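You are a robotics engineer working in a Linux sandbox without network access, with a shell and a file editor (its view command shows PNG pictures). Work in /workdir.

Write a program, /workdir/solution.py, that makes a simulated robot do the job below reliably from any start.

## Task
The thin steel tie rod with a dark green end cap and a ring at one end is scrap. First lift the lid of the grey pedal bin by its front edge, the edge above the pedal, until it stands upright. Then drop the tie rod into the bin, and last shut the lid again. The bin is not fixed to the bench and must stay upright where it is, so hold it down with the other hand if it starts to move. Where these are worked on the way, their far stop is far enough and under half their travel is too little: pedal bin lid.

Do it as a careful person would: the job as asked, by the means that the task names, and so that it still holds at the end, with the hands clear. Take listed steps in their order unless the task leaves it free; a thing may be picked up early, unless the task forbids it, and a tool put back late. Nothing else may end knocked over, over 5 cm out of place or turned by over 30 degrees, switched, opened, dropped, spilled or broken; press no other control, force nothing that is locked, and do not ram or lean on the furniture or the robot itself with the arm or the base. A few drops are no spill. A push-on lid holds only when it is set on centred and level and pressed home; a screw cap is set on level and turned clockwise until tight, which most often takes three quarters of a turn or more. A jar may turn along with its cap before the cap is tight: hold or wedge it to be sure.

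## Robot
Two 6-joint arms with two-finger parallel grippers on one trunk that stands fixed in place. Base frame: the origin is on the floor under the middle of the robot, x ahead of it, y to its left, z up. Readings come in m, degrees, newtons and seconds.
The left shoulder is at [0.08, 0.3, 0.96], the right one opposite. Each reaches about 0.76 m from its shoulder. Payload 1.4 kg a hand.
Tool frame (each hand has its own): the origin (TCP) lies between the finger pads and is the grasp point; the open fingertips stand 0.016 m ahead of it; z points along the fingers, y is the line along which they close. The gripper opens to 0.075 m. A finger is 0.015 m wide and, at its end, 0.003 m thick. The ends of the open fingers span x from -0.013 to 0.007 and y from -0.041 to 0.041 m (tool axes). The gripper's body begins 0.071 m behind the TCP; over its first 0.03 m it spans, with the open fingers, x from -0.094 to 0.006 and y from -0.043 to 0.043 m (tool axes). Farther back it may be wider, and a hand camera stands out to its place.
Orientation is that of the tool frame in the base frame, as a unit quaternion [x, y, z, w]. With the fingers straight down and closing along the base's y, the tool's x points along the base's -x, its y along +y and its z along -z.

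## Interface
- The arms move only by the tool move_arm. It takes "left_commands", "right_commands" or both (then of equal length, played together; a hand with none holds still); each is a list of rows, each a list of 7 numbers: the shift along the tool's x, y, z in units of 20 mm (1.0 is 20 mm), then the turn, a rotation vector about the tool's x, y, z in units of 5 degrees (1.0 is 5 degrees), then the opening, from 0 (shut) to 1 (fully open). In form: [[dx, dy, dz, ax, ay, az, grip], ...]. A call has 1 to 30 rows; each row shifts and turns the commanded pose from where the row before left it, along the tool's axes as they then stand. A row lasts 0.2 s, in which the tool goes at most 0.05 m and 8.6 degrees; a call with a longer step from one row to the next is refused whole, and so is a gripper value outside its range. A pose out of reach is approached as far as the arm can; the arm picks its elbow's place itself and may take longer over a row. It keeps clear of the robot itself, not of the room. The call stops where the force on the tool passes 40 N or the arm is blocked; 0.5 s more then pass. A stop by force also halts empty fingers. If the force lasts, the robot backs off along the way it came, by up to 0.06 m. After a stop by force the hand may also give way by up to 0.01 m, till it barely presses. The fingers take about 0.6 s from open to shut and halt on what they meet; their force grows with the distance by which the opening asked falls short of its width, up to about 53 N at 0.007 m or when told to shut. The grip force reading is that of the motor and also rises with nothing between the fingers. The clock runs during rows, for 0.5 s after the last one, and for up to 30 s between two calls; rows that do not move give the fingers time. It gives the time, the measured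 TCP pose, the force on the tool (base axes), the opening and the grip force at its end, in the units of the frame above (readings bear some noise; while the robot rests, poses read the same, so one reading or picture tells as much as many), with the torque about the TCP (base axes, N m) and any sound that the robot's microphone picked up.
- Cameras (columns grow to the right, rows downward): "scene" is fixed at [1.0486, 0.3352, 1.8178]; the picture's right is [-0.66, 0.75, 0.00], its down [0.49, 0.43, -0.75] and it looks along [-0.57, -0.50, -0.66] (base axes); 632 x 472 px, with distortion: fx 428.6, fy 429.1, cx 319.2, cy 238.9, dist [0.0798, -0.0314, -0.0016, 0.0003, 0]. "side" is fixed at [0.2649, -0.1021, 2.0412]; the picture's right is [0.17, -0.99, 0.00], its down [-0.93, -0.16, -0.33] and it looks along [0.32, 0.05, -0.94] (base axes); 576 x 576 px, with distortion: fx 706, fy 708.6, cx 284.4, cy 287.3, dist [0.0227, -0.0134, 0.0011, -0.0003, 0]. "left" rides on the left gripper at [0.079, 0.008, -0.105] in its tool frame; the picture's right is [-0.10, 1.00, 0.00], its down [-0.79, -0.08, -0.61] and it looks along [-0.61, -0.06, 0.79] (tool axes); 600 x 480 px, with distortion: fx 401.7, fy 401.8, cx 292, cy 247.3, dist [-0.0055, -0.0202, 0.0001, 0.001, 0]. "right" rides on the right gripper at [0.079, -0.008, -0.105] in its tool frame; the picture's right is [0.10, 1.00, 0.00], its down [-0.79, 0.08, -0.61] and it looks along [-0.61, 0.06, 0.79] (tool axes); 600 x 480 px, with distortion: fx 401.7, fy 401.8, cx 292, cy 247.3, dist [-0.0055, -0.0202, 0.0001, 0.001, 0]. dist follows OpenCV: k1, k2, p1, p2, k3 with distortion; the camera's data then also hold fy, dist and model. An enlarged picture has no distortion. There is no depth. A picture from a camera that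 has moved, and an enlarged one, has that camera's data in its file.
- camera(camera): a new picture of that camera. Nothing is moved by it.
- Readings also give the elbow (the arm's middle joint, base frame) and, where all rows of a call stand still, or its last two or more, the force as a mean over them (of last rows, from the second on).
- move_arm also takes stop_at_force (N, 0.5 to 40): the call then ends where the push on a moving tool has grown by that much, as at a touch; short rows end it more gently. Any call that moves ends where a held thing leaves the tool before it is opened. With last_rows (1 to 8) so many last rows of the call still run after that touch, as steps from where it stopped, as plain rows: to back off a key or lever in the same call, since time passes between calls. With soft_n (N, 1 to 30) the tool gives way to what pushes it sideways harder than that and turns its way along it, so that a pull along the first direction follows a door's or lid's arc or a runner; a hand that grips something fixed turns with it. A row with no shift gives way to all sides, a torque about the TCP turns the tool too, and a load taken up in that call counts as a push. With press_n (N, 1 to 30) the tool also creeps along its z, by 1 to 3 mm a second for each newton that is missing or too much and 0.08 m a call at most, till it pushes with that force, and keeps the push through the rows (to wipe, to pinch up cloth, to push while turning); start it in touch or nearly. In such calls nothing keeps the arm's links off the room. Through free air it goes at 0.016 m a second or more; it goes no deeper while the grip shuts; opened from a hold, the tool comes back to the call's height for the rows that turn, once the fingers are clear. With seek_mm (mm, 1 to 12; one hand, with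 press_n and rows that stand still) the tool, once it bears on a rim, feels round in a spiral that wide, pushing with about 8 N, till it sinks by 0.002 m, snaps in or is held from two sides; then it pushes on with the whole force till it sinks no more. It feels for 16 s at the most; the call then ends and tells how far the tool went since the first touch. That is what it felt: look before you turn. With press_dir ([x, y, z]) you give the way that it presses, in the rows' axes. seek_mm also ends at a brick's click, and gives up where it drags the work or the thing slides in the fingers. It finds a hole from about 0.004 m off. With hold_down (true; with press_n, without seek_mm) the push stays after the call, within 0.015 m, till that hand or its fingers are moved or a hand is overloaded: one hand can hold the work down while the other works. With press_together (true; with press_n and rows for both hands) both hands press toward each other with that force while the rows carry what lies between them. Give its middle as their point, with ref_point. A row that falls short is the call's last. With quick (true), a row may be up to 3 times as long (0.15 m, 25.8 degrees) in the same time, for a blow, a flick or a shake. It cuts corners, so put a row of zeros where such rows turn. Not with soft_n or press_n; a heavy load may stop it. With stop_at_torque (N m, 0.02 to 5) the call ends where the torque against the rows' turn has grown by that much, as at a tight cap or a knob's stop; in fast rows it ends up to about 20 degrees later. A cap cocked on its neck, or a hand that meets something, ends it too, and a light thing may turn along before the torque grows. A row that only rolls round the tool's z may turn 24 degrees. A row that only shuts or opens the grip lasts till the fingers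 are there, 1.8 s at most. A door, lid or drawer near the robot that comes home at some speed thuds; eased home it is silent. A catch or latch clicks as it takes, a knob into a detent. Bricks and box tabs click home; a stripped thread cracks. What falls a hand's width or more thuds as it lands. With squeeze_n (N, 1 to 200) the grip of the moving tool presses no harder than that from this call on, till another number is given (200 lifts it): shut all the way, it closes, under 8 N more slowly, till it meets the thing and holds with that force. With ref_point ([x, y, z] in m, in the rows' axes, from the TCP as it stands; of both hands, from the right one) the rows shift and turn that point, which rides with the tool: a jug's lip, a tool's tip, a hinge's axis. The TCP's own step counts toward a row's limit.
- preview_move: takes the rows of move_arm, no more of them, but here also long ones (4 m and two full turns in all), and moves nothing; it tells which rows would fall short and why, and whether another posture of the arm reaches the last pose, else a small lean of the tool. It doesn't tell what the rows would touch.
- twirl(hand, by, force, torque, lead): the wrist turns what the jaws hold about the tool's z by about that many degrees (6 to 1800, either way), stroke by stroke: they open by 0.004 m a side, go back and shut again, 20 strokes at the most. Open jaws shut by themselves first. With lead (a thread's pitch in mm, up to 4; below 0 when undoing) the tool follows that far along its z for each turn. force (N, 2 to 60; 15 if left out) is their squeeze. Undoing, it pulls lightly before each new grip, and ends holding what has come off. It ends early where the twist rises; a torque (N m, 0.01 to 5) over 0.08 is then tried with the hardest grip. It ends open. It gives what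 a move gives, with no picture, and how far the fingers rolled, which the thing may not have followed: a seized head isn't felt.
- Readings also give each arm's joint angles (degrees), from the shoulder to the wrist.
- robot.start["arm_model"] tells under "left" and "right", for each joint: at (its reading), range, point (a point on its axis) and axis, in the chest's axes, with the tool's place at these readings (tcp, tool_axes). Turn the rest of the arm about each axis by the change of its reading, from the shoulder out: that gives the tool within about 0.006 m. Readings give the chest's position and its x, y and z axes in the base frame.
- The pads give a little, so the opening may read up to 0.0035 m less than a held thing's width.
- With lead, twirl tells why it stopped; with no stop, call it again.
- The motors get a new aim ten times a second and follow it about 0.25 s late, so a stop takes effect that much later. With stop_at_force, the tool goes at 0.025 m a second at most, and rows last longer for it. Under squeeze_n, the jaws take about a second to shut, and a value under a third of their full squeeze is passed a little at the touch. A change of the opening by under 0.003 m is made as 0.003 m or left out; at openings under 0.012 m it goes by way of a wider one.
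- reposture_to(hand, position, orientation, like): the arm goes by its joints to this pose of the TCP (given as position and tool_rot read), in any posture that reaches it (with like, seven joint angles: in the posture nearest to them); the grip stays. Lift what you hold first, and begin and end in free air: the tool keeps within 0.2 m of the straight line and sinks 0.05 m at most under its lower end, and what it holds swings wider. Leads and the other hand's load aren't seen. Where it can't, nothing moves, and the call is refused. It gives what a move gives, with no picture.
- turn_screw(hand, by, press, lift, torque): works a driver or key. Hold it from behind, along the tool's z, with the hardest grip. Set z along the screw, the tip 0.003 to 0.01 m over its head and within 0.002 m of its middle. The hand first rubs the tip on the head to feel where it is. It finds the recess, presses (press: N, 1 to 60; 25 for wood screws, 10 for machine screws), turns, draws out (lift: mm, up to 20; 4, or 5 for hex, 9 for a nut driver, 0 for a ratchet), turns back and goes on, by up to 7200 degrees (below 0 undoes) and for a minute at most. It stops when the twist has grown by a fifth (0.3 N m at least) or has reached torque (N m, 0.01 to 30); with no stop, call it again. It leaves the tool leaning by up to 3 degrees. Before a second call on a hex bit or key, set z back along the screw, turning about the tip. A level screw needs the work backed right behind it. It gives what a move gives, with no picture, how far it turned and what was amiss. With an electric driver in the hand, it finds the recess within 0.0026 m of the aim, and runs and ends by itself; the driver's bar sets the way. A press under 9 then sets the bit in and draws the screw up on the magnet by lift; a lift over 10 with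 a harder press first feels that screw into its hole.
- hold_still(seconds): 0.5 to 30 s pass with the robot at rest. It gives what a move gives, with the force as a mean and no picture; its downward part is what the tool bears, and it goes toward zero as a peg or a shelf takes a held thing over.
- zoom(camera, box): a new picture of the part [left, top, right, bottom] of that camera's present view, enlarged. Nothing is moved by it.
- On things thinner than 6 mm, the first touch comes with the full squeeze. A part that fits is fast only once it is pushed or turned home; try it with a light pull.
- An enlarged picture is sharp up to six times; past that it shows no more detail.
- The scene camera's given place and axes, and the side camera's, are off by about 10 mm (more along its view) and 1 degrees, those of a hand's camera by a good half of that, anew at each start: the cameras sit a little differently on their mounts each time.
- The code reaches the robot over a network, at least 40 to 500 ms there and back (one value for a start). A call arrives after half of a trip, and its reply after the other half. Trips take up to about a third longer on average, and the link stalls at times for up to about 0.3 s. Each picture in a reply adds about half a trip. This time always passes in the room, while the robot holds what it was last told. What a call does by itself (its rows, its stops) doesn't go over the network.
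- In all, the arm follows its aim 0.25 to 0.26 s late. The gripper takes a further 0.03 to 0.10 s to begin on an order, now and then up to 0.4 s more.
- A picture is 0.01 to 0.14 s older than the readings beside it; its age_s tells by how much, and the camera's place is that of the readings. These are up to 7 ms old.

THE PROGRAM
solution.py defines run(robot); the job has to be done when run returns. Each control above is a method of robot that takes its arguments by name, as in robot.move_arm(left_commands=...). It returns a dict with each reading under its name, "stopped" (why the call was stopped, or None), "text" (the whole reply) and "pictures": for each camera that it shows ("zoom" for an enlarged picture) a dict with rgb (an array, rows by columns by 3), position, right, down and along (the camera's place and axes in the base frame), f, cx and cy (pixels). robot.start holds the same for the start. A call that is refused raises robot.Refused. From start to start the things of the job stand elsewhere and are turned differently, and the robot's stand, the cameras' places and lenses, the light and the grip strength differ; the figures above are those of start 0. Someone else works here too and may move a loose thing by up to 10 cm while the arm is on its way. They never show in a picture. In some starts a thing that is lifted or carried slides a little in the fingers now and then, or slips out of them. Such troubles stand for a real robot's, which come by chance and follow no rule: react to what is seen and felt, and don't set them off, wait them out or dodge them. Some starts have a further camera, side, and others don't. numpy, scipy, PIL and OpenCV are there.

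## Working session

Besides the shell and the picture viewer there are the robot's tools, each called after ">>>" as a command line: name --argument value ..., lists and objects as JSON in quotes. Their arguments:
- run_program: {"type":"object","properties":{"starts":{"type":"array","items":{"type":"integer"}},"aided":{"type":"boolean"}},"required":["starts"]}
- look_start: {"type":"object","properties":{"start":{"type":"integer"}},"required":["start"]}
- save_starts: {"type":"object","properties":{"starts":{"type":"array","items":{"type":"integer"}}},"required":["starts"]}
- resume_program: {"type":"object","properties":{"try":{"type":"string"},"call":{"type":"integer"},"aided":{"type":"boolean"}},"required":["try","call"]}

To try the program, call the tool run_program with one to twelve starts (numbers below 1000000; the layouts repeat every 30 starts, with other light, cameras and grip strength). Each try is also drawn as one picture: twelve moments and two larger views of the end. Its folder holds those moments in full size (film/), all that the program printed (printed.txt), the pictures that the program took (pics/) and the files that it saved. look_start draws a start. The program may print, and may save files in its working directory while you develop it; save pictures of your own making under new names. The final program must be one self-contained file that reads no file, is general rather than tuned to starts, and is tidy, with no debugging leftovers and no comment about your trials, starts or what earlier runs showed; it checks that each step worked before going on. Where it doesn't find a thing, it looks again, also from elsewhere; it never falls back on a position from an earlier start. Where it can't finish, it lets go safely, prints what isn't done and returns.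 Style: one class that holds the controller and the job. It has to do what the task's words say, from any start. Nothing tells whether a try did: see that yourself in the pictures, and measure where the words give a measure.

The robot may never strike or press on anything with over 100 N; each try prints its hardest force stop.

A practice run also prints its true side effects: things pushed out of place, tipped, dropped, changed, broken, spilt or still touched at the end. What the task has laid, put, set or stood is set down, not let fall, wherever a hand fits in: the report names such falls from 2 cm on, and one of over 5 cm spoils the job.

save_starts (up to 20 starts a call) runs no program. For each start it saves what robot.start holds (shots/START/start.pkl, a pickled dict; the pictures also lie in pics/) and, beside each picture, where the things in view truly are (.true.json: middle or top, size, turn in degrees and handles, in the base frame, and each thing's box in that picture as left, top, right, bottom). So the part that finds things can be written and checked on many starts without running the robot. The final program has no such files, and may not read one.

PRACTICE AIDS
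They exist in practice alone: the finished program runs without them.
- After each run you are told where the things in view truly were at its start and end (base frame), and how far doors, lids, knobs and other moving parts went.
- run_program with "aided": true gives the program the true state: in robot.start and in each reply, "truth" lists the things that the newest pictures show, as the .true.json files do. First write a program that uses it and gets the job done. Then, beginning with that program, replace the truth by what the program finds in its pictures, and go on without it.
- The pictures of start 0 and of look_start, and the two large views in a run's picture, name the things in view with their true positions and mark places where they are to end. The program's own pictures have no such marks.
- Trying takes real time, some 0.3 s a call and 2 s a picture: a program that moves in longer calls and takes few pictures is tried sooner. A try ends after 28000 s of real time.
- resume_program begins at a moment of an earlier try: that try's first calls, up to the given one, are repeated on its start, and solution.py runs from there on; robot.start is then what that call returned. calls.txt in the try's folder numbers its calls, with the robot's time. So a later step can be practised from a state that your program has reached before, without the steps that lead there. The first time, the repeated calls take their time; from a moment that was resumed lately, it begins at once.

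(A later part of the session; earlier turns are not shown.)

```bash
cd /workdir && cat src/job.py
```

```text
UPRIGHT, SHUT = 93, -1.5
LID_STAGES = (45, 60, 76)
ROD_GRIP_AT, ROD_OPENING, EMPTY = 0.04, 0.04, 0.0007
TRIES = 6


class Job:
    """Drives both arms and does the job. A step that goes wrong raises RuntimeError and is tried again."""

    def __init__(self, robot):
        self.robot, self.reading, self.heard, self.tried = robot, robot.start, "", 0
        self.cameras = [name for name in robot.start["pictures"] if name not in HANDS]
        self.arms = {hand: make_arm(robot.start, hand) for hand in HANDS}
        self.aim = {hand: self.read_tool(hand) for hand in HANDS}
        self.home = dict(self.aim)
        self.opening = {hand: FULL_OPENING for hand in HANDS}
        self.errors = {hand: (np.eye(4), np.eye(4)) for hand in HANDS}
        self.mounts = {hand: self.fit_mount(hand, robot.start["pictures"][hand]) for hand in HANDS}
        self.bin, self.bin_seen_by, self.bin_slides, self.steady_hand = None, {}, False, None
        self.lid, self.lid_hand, self.tab_grip = 0.0, None, None
        self.rod, self.rod_hand, self.rod_grip, self.rod_left_over_bin = None, None, None, False

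    # Readings

    def read_tool(self, hand):
        return pose(self.reading[hand + "_position"], Rotation.from_quat(self.reading[hand + "_tool_rot"]).as_matrix())

    def tool(self, hand):
        """Where the tool is, with the known error of its reading taken out."""
        shift, twist = self.errors[hand]
        return shift @ self.read_tool(hand) @ twist

    def as_read(self, hand, poses):
        shift, twist = self.errors[hand]
        return np.linalg.inv(shift) @ np.asarray(poses) @ np.linalg.inv(twist)

    def anchor(self, hand, read, true):
        """Take it that the tool is at the true pose when it reads that pose."""
        self.errors[hand] = pose(true[:3, 3] - read[:3, 3]), pose(axes=read[:3, :3].T @ true[:3, :3])

    def angles(self, hand):
        return np.array(self.reading[hand + "_joint angles"])[self.arms[hand]["joints"]]

    def width(self, hand):
        return self.reading[hand + "_grip_width"]

    def shoulder(self, hand):
        return self.arms[hand]["points"][1]

    # Room to move

    def balls(self, hand, angles, opening=None):
        """For rows of joint angles: balls (x, y, z, radius) that cover the forearm, the hand and what it holds."""
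        shift, twist = self.errors[hand]
        tools, joints, _ = posture(self.arms[hand], angles)
        own = hand_balls(self.opening[hand] if opening is None else opening)
        if hand == self.rod_hand:
            own = np.vstack([own, np.c_[carry(np.linalg.inv(self.rod_grip), ROD_BALLS[:, :3]), ROD_BALLS[:, 3]]])
        forearm = np.hstack([np.linspace(joints[:, 2], joints[:, 3], 6, axis=1), joints[:, 4:]])
        carried = np.array([carry(tool, own[:, :3]) for tool in tools @ twist])
        radii = np.r_[np.full(forearm.shape[1], FOREARM_RADIUS), own[:, 3]]
        return np.dstack([np.hstack([forearm, carried]) + shift[:3, 3], np.tile(radii, (len(angles), 1))])

    def balls_now(self, hand):
        return self.balls(hand, self.angles(hand)[None])[0]

    def bin_solids(self):
        parts = [] if self.bin is None else bin_parts(self.bin, self.lid)
        return [(shape, place) for name, shape, place in parts if name in ("body", "lid", "tab", "pedal")]

    def clearance(self, hand, balls):
        """For rows of the arm's balls: how far they stay from the bin and from the other arm."""
        other = self.balls_now(other_hand(hand))
        gaps = [(np.linalg.norm(balls[:, :, None, :3] - other[:, :3], axis=3) - other[:, 3]).min(axis=2)]
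        gaps += [gap(balls[..., :3], shape, place) for shape, place in self.bin_solids()]
        return (np.min(gaps, axis=0) - balls[..., 3]).min(axis=1)

    def room(self, hand, poses, enough, opening=None):
        """The clearance at each pose of the tool, up to enough; less with a nearly straight elbow, -1 out of reach."""
        angles, miss = solve(self.arms[hand], self.as_read(hand, poses))
        stretch = 0.001 * np.maximum(self.arms[hand]["low"][2] + 12 - angles[:, 2], 0)
        clearance = self.clearance(hand, self.balls(hand, angles, opening))
        return np.where(miss < 0.001, np.minimum(clearance, enough) - stretch, -1)

    # Motion

    def send(self, hand, aims, step=0.03, **options):
        """Command the hand through these poses, given as it reads them and drawn in to its reach."""
        angles, miss = solve(self.arms[hand], np.asarray(aims), self.angles(hand))
        if miss.max() > 0.03:
            raise RuntimeError(f"the {hand} hand can't reach that far")
        rows, last, grip = [], self.aim[hand], self.opening[hand] / FULL_OPENING
        for aim in np.where(miss[:, None, None] < 0.001, aims, posture(self.arms[hand], angles)[0]):
            shift = aim[:3, 3] - last[:3, 3]
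            twist = Rotation.from_matrix(last[:3, :3].T @ aim[:3, :3]).as_rotvec(degrees=True)
            count = int(max(np.linalg.norm(shift) / step, np.linalg.norm(twist) / 6)) + 1
            for done in range(count):
                axes = last[:3, :3] @ Rotation.from_rotvec(twist * done / count, degrees=True).as_matrix()
                rows.append(np.r_[shift @ axes / count / 0.02, twist / count / 5, grip].tolist())
            last = aim
        for first in range(0, len(rows), 30):
            self.reading = self.robot.move_arm(**{hand + "_commands": rows[first:first + 30]}, **options)
            self.heard += str(self.reading.get("heard", ""))
            if self.reading["stopped"]:
                self.aim[hand] = self.read_tool(hand)
                raise RuntimeError(f"the {hand} hand was stopped: {self.reading['stopped']}")
        self.aim[hand] = last

    def set_opening(self, hand, opening, **options):
        self.opening[hand] = opening
        self.send(hand, [self.aim[hand]], **options)

    def shift_to(self, hand, goal, step=0.01):
        """Go straight to a pose nearby, keeping the lead that the command has over the soft arm."""
        lead = self.aim[hand][:3, 3] - self.read_tool(hand)[:3, 3]
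        self.send(hand, [pose(lead) @ self.as_read(hand, goal)], step)

    def settle(self, hand, goal):
        for _ in range(3):
            self.shift_to(hand, goal)
            if np.linalg.norm(self.tool(hand)[:3, 3] - goal[:3, 3]) < 0.002:
                break

    def press(self, hand, force, **options):
        """Creep on until the hand bears on something with that force."""
        self.send(hand, [self.aim[hand]] * 14, press_n=force, **options)

    def lift_off(self, hand):
        """Rise from a press, which has moved the command by an unknown way."""
        self.send(hand, [pose([0, 0, 0.08]) @ self.aim[hand]], 0.012)
        self.aim[hand] = self.read_tool(hand)

    def back_off(self, hand):
        self.send(hand, [self.aim[hand] @ pose([0, 0, -0.06])], 0.015)

    def way_to(self, hand, goal):
        """A short way to a pose that keeps clear of the bin and the other arm, no lower and no farther out; or None."""
        arm, wanted = self.arms[hand], self.as_read(hand, goal)
        ends = np.vstack([solve(arm, self.aim[hand][None], self.angles(hand))[0], solve(arm, wanted[None])[0]])
        end_balls = self.balls(hand, ends)
        end_room, bounds = self.clearance(hand, end_balls), np.minimum(extent(end_balls).min(axis=0) - 0.02, [2, 2, 0.12])

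        def is_free(angles):
            balls = self.balls(hand, angles)
            away = np.linalg.norm((balls[:, None] - end_balls)[..., :3], axis=3).mean(axis=2)
            needed = np.minimum((end_room - 0.008 + 0.2 * away).min(axis=1), 0.055)
            return (self.clearance(hand, balls) > needed) & (extent(balls) > bounds).all(axis=1)

        route = find_route(arm, *ends, is_free)
        return None if route is None else [*posture(arm, route)[0][:-1], wanted]

    def travel(self, hand, goal):
        way = self.way_to(hand, goal)
        if way is None:
            raise RuntimeError(f"the {hand} hand has no clear way")
        self.send(hand, way)

    def go_home(self, hand):
        """Bring the open hand back to where it began, or to the nearest place beside that which leaves it room."""
        self.errors[hand], self.opening[hand] = (np.eye(4), np.eye(4)), FULL_OPENING
        aside = np.array([-0.03, 0.04 * np.sign(self.shoulder(hand)[1]), 0.03])
        homes = np.array([pose(count * aside) @ self.home[hand] for count in range(5)])
        for home in homes[self.room(hand, homes, 0.06) > 0.05]:
            way = self.way_to(hand, home)
            if way is not None:
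                self.send(hand, way)
                break

    # Pictures

    def fit_mount(self, hand, picture):
        """How well the fingers show in the hand's picture, and the correction of its camera's place that they give."""
        view, tool = make_view(picture), self.read_tool(hand)
        place, _, seen = fit(view, lambda place, _: finger_parts(place, self.width(hand)), tool, view["pose"][:3, 3],
                             [0.006, 0.006, 0.006, 0.6, 0.6, 0.6, 0])
        return seen.get("all", 0), np.linalg.inv(view["pose"]) @ tool @ np.linalg.inv(place) @ view["pose"]

    def hand_view(self, hand):
        picture = self.robot.camera(camera=hand)["pictures"][hand]
        if self.mounts[hand][0] < 0.8:
            self.mounts[hand] = max(self.mounts[hand], self.fit_mount(hand, picture), key=lambda mount: mount[0])
        view = make_view(picture, self.mounts[hand][1])
        view["pose"] = self.tool(hand) @ np.linalg.inv(self.read_tool(hand)) @ view["pose"]
        view["masks"] = [(FINGER, place) for _, _, place in finger_parts(self.tool(hand), self.width(hand))]
        return view

    def viewpoint(self, tool):
        """That pose at a step's first try, and one a little beside it, new each time, at the further ones."""
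        return tool @ pose(turn([0, 0, 1], 140 * self.tried) @ [0.012, 0, -0.008] * (self.tried > 0))

    def fixed_view(self, camera):
        return make_view(self.robot.camera(camera=camera)["pictures"][camera])

    def close_up(self, camera, spot, radius):
        """An enlarged view of the surroundings of a spot by a fixed camera, with the arms masked out."""
        whole = make_view(self.robot.start["pictures"][camera])
        middle, depth = project(whole, spot)
        size = np.array(whole["rgb"].shape[1::-1])
        half = min(radius * whole["lens"][0, 0] / depth, size.min() / 2)
        middle = np.clip(middle, half, size - half)
        box = np.r_[middle - half, middle + half].astype(int).tolist()
        view = make_view(self.robot.zoom(camera=camera, box=box)["pictures"]["zoom"])
        view["balls"] = np.vstack([self.balls_now(hand) for hand in HANDS]) + [0, 0, 0, 0.01]
        return view

    # The bin

    def find_bin(self):
        """Find the shut bin with the fixed cameras; failing that, draw the hands up and look with theirs as well."""
        places = self.spot_bin()
        if not places:
            for hand in HANDS:
                self.travel(hand, pose(self.shoulder(hand) + [0.17, 0, 0.08], pointing([0.5, -self.shoulder(hand)[1]], 50)))
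            views = [self.hand_view(hand) for hand in HANDS]
            places = self.spot_bin() or [fit_shut_bin(view, search_bin(view)) for view in views]
        middles = [place @ pose([0, 0, 0.2]) for place in places if place is not None]
        if not middles:
            raise RuntimeError("the bin wasn't found")
        self.bin, self.lid = upright(np.mean(middles, axis=0)) @ pose([0, 0, -0.2]), 0.0

    def spot_bin(self):
        """The places of the shut bin by the fixed cameras that show it."""
        self.bin_seen_by = {}
        for camera in self.cameras:
            place = search_bin(self.fixed_view(camera))
            if place is not None:
                place = fit_shut_bin(self.close_up(camera, carry(place, [0, 0, 0.2]), 0.26), place)
            if place is not None:
                self.bin_seen_by[camera] = place
        return list(self.bin_seen_by.values())

    def measure_bin(self, angles):
        """The lid's angle, near one of these, and whether the bin has moved; None if no fixed camera shows that."""
        best = 0.55, None, None
        for camera, before in self.bin_seen_by.items():
            view = self.close_up(camera, carry(lid_place(before, np.mean(angles) / 2), [0, 0, 0.3]), 0.36)
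            trust, place, angle = fit_bin_and_lid(view, before, angles)
            if trust > best[0]:
                best = trust, angle, np.linalg.inv(before) @ place
            if trust > 0.72:
                break
        _, angle, change = best
        if angle is None:
            return None
        corners = np.array([[0, 0, 0], TAB, HINGE])
        has_moved = np.linalg.norm(carry(change, corners) - corners, axis=1).max() > 0.018
        if has_moved:
            self.bin_seen_by = {camera: before @ upright(change) for camera, before in self.bin_seen_by.items()}
            self.bin = self.bin @ upright(change)
        return angle, has_moved

    def survey_bin(self):
        """With no hand on the bin: see where it stands and how far its lid is open."""
        measured = self.measure_bin(range(0, 96, 2))
        if measured is None and self.bin_seen_by:
            for hand in HANDS:
                self.go_home(hand)
            measured = self.measure_bin(range(0, 96, 2))
        if measured is not None:
            self.lid = measured[0] if measured[0] > 3 else 0.0
        elif self.lid < 3:
            self.find_bin()

    def hold_bin(self):
        """Lay the other hand's shut fingers across the front of the rim and keep pressing down."""
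        if self.steady_hand:
            return
        hand = other_hand(self.lid_hand)
        spots = [spot for spot in circle(BIN_RADIUS - 0.02, BIN_HEIGHT + 0.045, 24) if spot[1] > 0]
        poses = np.array([pose(spot, pointing(-spot, pitch)) for spot, pitch in product(spots, (25, 10))])
        room = self.room(hand, self.bin @ poses, 0.02, 0)
        best = np.argmax(room + 0.1 * poses[:, 1, 3])
        if room[best] < 0.005:
            raise RuntimeError("the bin slides, and the other hand has no room to hold it")
        self.opening[hand] = 0
        self.travel(hand, self.bin @ poses[best])
        self.steady_hand = hand
        self.press(hand, 8, press_dir=(-poses[best, 2, :3]).tolist(), hold_down=True)

    def release_bin(self):
        hand, self.steady_hand = self.steady_hand, None
        if hand:
            self.lift_off(hand)
            self.go_home(hand)

    # The lid

    def plan_tab_grip(self, hands, sides):
        """The hand, the end of the tab and the slant of the fingers with which the lid's whole way is within reach."""
        options = []
        for hand, side, slant in product(hands, sides, (8, 4, 0, -3)):
            arc = [lid_place(self.bin, angle) @ tab_pose(side, slant) for angle in np.linspace(0, UPRIGHT, 10)]
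            options.append((solve(self.arms[hand], self.as_read(hand, arc))[1].max(), hand, side, slant))
        miss, *choice = min(options, key=lambda option: max(option[0], 0.001))
        if miss > 0.025:
            raise RuntimeError("no hand can take the lid all the way")
        return choice

    def sight_tab(self, hand, shift, tilt):
        """Correct the hand's pose by where its camera shows the bin, expected to within about that shift and tilt."""
        tab = carry(lid_place(self.bin, self.lid), TAB)
        place, _, seen = fit(self.hand_view(hand), lambda place, _: bin_parts(place, self.lid), self.bin, tab,
                             [shift] * 3 + [tilt] * 3 + [0], tries=8)
        off = np.linalg.norm(carry(lid_place(place, self.lid), TAB) - tab)
        if seen.get("all", 0) < 0.55 or seen.get("lid", 0) + seen.get("tab", 0) < 0.9 or off > 3.5 * shift:
            raise RuntimeError("the lid's front edge isn't where it was expected")
        self.anchor(hand, self.read_tool(hand), self.bin @ np.linalg.inv(place) @ self.tool(hand))

    def take_tab(self):
        """Come up to the lid's front edge in looks that get closer, and pinch its tab."""
        hand, side, _ = self.plan_tab_grip(HANDS, (1, -1))
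        lookouts = [lid_place(self.bin, self.lid) @ tab_pose(side, slant, back, 0.06, 0.07, 10)
                    for back, slant in product((0.16, 0.13, 0.1), (20, 10, 0))]
        self.opening[hand] = FULL_OPENING
        self.travel(hand, self.viewpoint(lookouts[np.argmax(self.room(hand, lookouts, 0.05))]))
        measured = self.measure_bin([self.lid])
        if measured is not None and measured[1]:
            raise RuntimeError("the bin has been moved")
        self.sight_tab(hand, 0.02, 2.5)
        # The arm's own reading places the bin better than a far camera does.
        shift, twist = self.errors[hand]
        self.bin, self.errors[hand] = np.linalg.inv(shift) @ self.bin, (np.eye(4), twist)

        lid = lid_place(self.bin, self.lid)
        self.travel(hand, self.viewpoint(lid @ tab_pose(side, 8, 0.07, 0, 0.04, 8)))
        self.sight_tab(hand, 0.007, 1.5)
        self.lid_hand, self.tab_grip = hand, tab_pose(side, self.plan_tab_grip([hand], [side])[2])
        self.settle(hand, self.viewpoint(lid @ self.tab_grip @ pose([0, 0, -0.04])))
        self.sight_tab(hand, 0.004, 1.2)
        self.settle(hand, lid @ self.tab_grip @ pose([0, 0, -0.02]))
        self.settle(hand, lid @ self.tab_grip)
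        self.set_opening(hand, 0, squeeze_n=15)
        self.anchor(hand, self.aim[hand], lid @ self.tab_grip)
        self.check_tab()

    def check_tab(self):
        if not 0.002 < self.width(self.lid_hand) < 0.009:
            raise RuntimeError("the lid's tab isn't between the fingers")

    def release_lid(self):
        self.release_bin()
        hand, self.lid_hand = self.lid_hand, None
        if hand:
            self.set_opening(hand, FULL_OPENING)
            self.back_off(hand)

    def swing_lid(self, goal):
        """Lead the lid round its hinge to that angle, gently at the end, and give the angle that it truly has."""
        hand = self.lid_hand
        self.check_tab()
        angles = goal + (self.lid - goal) * np.linspace(1, 0, int(abs(goal - self.lid) / 2) + 4)[1:] ** 1.3
        self.send(hand, self.as_read(hand, [lid_place(self.bin, angle) @ self.tab_grip for angle in angles]))
        self.lid = goal
        self.check_tab()
        angle, has_moved = self.measure_bin(np.clip(goal + np.arange(-10, 9, 2), 0, 94)) or (goal, False)
        if has_moved:
            self.bin_slides, self.lid = True, angle
            self.anchor(hand, self.aim[hand], lid_place(self.bin, angle) @ self.tab_grip)
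        return angle

    def move_lid(self, goal):
        """Swing the lid in stages; once the bin has moved, the other hand holds it down while the rim is free."""
        if self.lid_hand is None:
            self.take_tab()
        low, high = sorted((self.lid, goal))
        stages = sorted((stage for stage in LID_STAGES if low + 3 < stage < high - 3), reverse=bool(goal < self.lid))
        for stage in stages + [goal]:
            if self.bin_slides and min(stage, self.lid) > LID_STAGES[0] - 8:
                self.hold_bin()
            else:
                self.release_bin()
            angle = self.swing_lid(stage)
        if abs(goal - angle) > 4:
            angle = self.swing_lid(self.lid + np.clip(0.7 * (goal - angle), -6, 6))
        self.release_bin()
        return angle

    # The rod

    def spot_rod(self):
        """The rod's place by the fixed cameras, or None."""
        for camera, bin_seen in self.bin_seen_by.items():
            as_seen = bin_seen @ np.linalg.inv(self.bin)
            for spot in cap_spots(self.fixed_view(camera), bin_seen[2, 3])[:2]:
                view = self.close_up(camera, spot, 0.13)
                view["masks"] = [(shape, as_seen @ place) for shape, place in self.bin_solids()]
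                place = search_rod(view, spot, 0.03)
                if place is not None:
                    return pose(self.bin[:3, 3] - bin_seen[:3, 3]) @ place
        return None

    def look_over(self, hand, spot):
        """Hold the hand's camera over a spot on the bench; gives the rod's place if it shows there, else None."""
        poses = [pose(spot, turn([0, 0, 1], yaw) @ pointing(spot - self.shoulder(hand), pitch)) @ pose([0.05, aside, -0.17])
                 for aside, yaw, pitch in product((0, 0.05, -0.05), (0, 25, -25), (70, 60, 50))]
        room = self.room(hand, poses, 0.06, FULL_OPENING)
        if room.max() < 0.025:
            return None
        self.opening[hand] = FULL_OPENING
        self.travel(hand, self.viewpoint(poses[np.argmax(room)]))
        return search_rod(self.hand_view(hand), spot, 0.25)

    def scan_for_rod(self):
        """Look with a free hand where the rod last lay and all round the bin; gives its place or None."""
        spots = [] if self.rod is None else [self.rod[:3, 3]]
        spots += [carry(self.bin, turn([0, 0, 1], angle) @ [0, distance, CAP_RADIUS])
                  for distance, angle in [(0.27, 0), (0.47, 0)] + [(0.27, angle) for angle in (50, -50, 110, -110, 180)]]
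        for hand in HANDS:
            if hand != self.lid_hand:
                for spot in spots:
                    place = self.look_over(hand, spot)
                    if place is not None:
                        return place
                self.go_home(hand)
        return None

    def plan_rod_grip(self, hand, rod):
        """The tool's pose in the rod's frame for a pinch on the bare shaft, fingertips on the bench; None if no room."""
        grips, costs = [], []
        for yaw, tilt, lean, more in product((0, 180), range(-10, 41, 10), range(-30, 31, 10), (0, 0.02, 0.04)):
            axes = turn([1, 0, 0], lean) @ turn([0, 0, 1], yaw) @ pointing([1, 0], 90 - tilt)
            lowest = min(axes[2] @ [0.004, side * 0.3 * ROD_OPENING, 0.016] for side in (-1, 1))
            depth = (CAP_RADIUS + 0.001 + lowest) / -axes[2, 2]
            grips.append(pose([ROD_GRIP_AT + more, 0, 0] + depth * axes[:, 2], axes))
            costs.append(0.0001 * abs(tilt - 20) + 0.0005 * abs(lean) + 0.2 * more)
        room = np.minimum(*(self.room(hand, rod @ grips @ pose([0, 0, -back]), 0.02, ROD_OPENING) for back in (0, 0.06)))
        best = np.argmax(room - costs)
        return grips[best] if room[best] > 0.002 else None

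    def plan_drop(self, hand, grip):
        """The pose at which the held rod hangs well inside the bin's mouth, the hand clear of the rim; or None."""
        middle = carry(self.bin, [0, 0, BIN_HEIGHT])
        way = unit((middle - self.shoulder(hand)) * [1, 1, 0])
        choices = product(np.arange(-0.02, 0.07, 0.01), np.arange(0.1, 0.175, 0.01), (-20, -10, 0, 15), (0, 40, -40))
        poses = np.array([pose(middle - short * way + [0, 0, height], pointing(way, pitch, roll))
                          for short, height, pitch, roll in choices])
        rods = np.array([carry(tool @ np.linalg.inv(grip), ROD_BALLS[:, :3]) for tool in poses])
        inside = BIN_RADIUS - np.linalg.norm((rods - middle)[..., :2], axis=2).max(axis=1)
        room = self.room(hand, poses, 0.035, FULL_OPENING)
        best = np.argmax(2 * room + inside - 0.05 * poses[:, 2, 3] - 0.01 * np.abs(poses[:, 2, 1]))
        return poses[best] if room[best] > 0.012 and inside[best] > 0.025 else None

    def choose_rod_hand(self, rod):
        """The hand that can both take the rod and bring it over the bin; the one at the lid only if need be."""
        for hand in sorted(HANDS, key=lambda hand: hand == self.lid_hand):
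            grip = self.plan_rod_grip(hand, rod)
            if grip is not None and self.plan_drop(hand, grip) is not None:
                return hand
        raise RuntimeError("no hand can take the rod where it lies")

    def sight_rod(self, hand):
        """Shift the rod's place to where the hand's camera shows its cap now."""
        shifts = cap_spots(self.hand_view(hand), self.rod[2, 3] - CAP_RADIUS) - self.rod[:3, 3]
        shifts = shifts[np.linalg.norm(shifts, axis=1) < 0.025]
        if not len(shifts):
            raise RuntimeError("the rod isn't where it was")
        self.rod = pose(shifts[0]) @ self.rod

    def pick_rod(self, hand):
        """Come down on the rod in looks that get closer, feel for the bench, pinch the shaft and lift it."""
        rod = self.look_over(hand, self.rod[:3, 3])
        grip = None if rod is None else self.plan_rod_grip(hand, rod)
        if grip is None:
            raise RuntimeError("the rod doesn't lie where the hand can take it")
        self.rod, self.opening[hand] = rod, ROD_OPENING
        self.travel(hand, self.rod @ grip @ pose([0, 0, -0.06]))
        self.sight_rod(hand)
        self.settle(hand, self.rod @ grip @ pose([0, 0, -0.027]))
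        self.press(hand, 3)
        self.set_opening(hand, 0, squeeze_n=200)
        self.rod_hand, self.rod_grip = hand, grip
        self.lift_off(hand)
        self.check_rod()

    def check_rod(self):
        if self.width(self.rod_hand) < EMPTY:
            raise RuntimeError("the rod isn't between the fingers")

    def drop_rod(self):
        """Raise the rod beside the bin, swing it over the mouth and let it fall."""
        hand, here = self.rod_hand, self.tool(self.rod_hand)[:3, 3]
        drop = self.plan_drop(hand, self.rod_grip)
        if drop is None:
            raise RuntimeError("the hand with the rod doesn't reach over the bin")
        raised = pose([*here[:2], drop[2, 3]], pointing(here - self.shoulder(hand), 10))
        for goal in [raised, drop] if self.room(hand, [raised], 0.04)[0] > 0.02 else [drop]:
            self.travel(hand, goal)
            self.check_rod()
        self.shift_to(hand, drop)
        self.check_rod()
        self.heard = ""
        self.set_opening(hand, FULL_OPENING)
        self.send(hand, [self.aim[hand]] * 3)
        self.set_opening(hand, 0)
        if self.width(hand) > EMPTY:
            raise RuntimeError("the rod still hangs in the fingers")

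    def withdraw(self):
        """Take empty hands up and away, noting whether the rod left them over the bin."""
        if self.rod_hand and self.width(self.rod_hand) < EMPTY:
            self.rod_left_over_bin = np.linalg.norm((self.tool(self.rod_hand) - self.bin)[:2, 3]) < BIN_RADIUS
            self.rod_hand = None
        for hand in HANDS:
            if hand not in (self.lid_hand, self.rod_hand):
                if self.bin is not None and self.tool(hand)[2, 3] < self.bin[2, 3] + 0.06:
                    self.back_off(hand)
                self.go_home(hand)

    def put_rod_back(self):
        hand = self.rod_hand
        if hand:
            self.travel(hand, self.rod @ self.rod_grip @ pose([0, 0, -0.06]))
            self.shift_to(hand, self.rod @ self.rod_grip @ pose([0, 0, -0.004]))
            self.set_opening(hand, ROD_OPENING)
            self.rod_hand = None
            self.withdraw()

    # The steps

    def open_lid(self):
        if self.lid < UPRIGHT - 6 and self.move_lid(UPRIGHT) < UPRIGHT - 6:
            raise RuntimeError("the lid doesn't stand upright")

    def discard_rod(self):
        if self.rod_hand is None:
            rod = self.spot_rod()
            rod = self.scan_for_rod() if rod is None else rod
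            if rod is None and self.rod_left_over_bin:
                return
            if rod is None:
                raise RuntimeError("the rod wasn't found")
            self.rod, self.rod_left_over_bin = rod, False
            hand = self.choose_rod_hand(rod)
            if hand == self.lid_hand:
                self.leave_lid()
            if self.lid < UPRIGHT - 6:
                self.open_lid()
                raise RuntimeError("the lid didn't stay up")
            self.pick_rod(hand)
        self.drop_rod()
        self.withdraw()
        if "thud" not in self.heard or self.spot_rod() is not None:
            raise RuntimeError("the rod may have missed the bin")

    def shut_lid(self):
        if self.lid > 0:
            self.move_lid(SHUT)
        self.release_lid()
        self.withdraw()
        self.survey_bin()
        if self.lid > 0:
            raise RuntimeError("the lid isn't shut")

    def leave_lid(self):
        self.release_lid()
        self.survey_bin()

    def attempt(self, step, recover=None):
        """Whether the step worked within a few tries; recover runs before each further try."""
        for self.tried in range(TRIES):
            try:
                if self.tried and recover:
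                    recover()
                step()
                return True
            except (RuntimeError, self.robot.Refused) as trouble:
                print(f"{step.__name__}: {trouble}")
        return False

    def run(self):
        opened = self.attempt(self.find_bin) and self.attempt(self.open_lid, self.leave_lid)
        dropped = opened and self.attempt(self.discard_rod, self.withdraw)
        if not dropped:
            self.attempt(self.withdraw)
            self.attempt(self.put_rod_back)
        shut = self.bin is not None and self.attempt(self.shut_lid, self.leave_lid)
        if not shut:
            self.attempt(self.release_lid)
            self.attempt(self.withdraw)
        undone = [name for name, done in (("lift the lid", opened), ("drop the tie rod into the bin", dropped),
                                          ("shut the lid", shut)) if not done]
        print("Not done: " + "; ".join(undone) if undone else "The tie rod is in the bin and the lid is shut.")


def run(robot):
    Job(robot).run()
```

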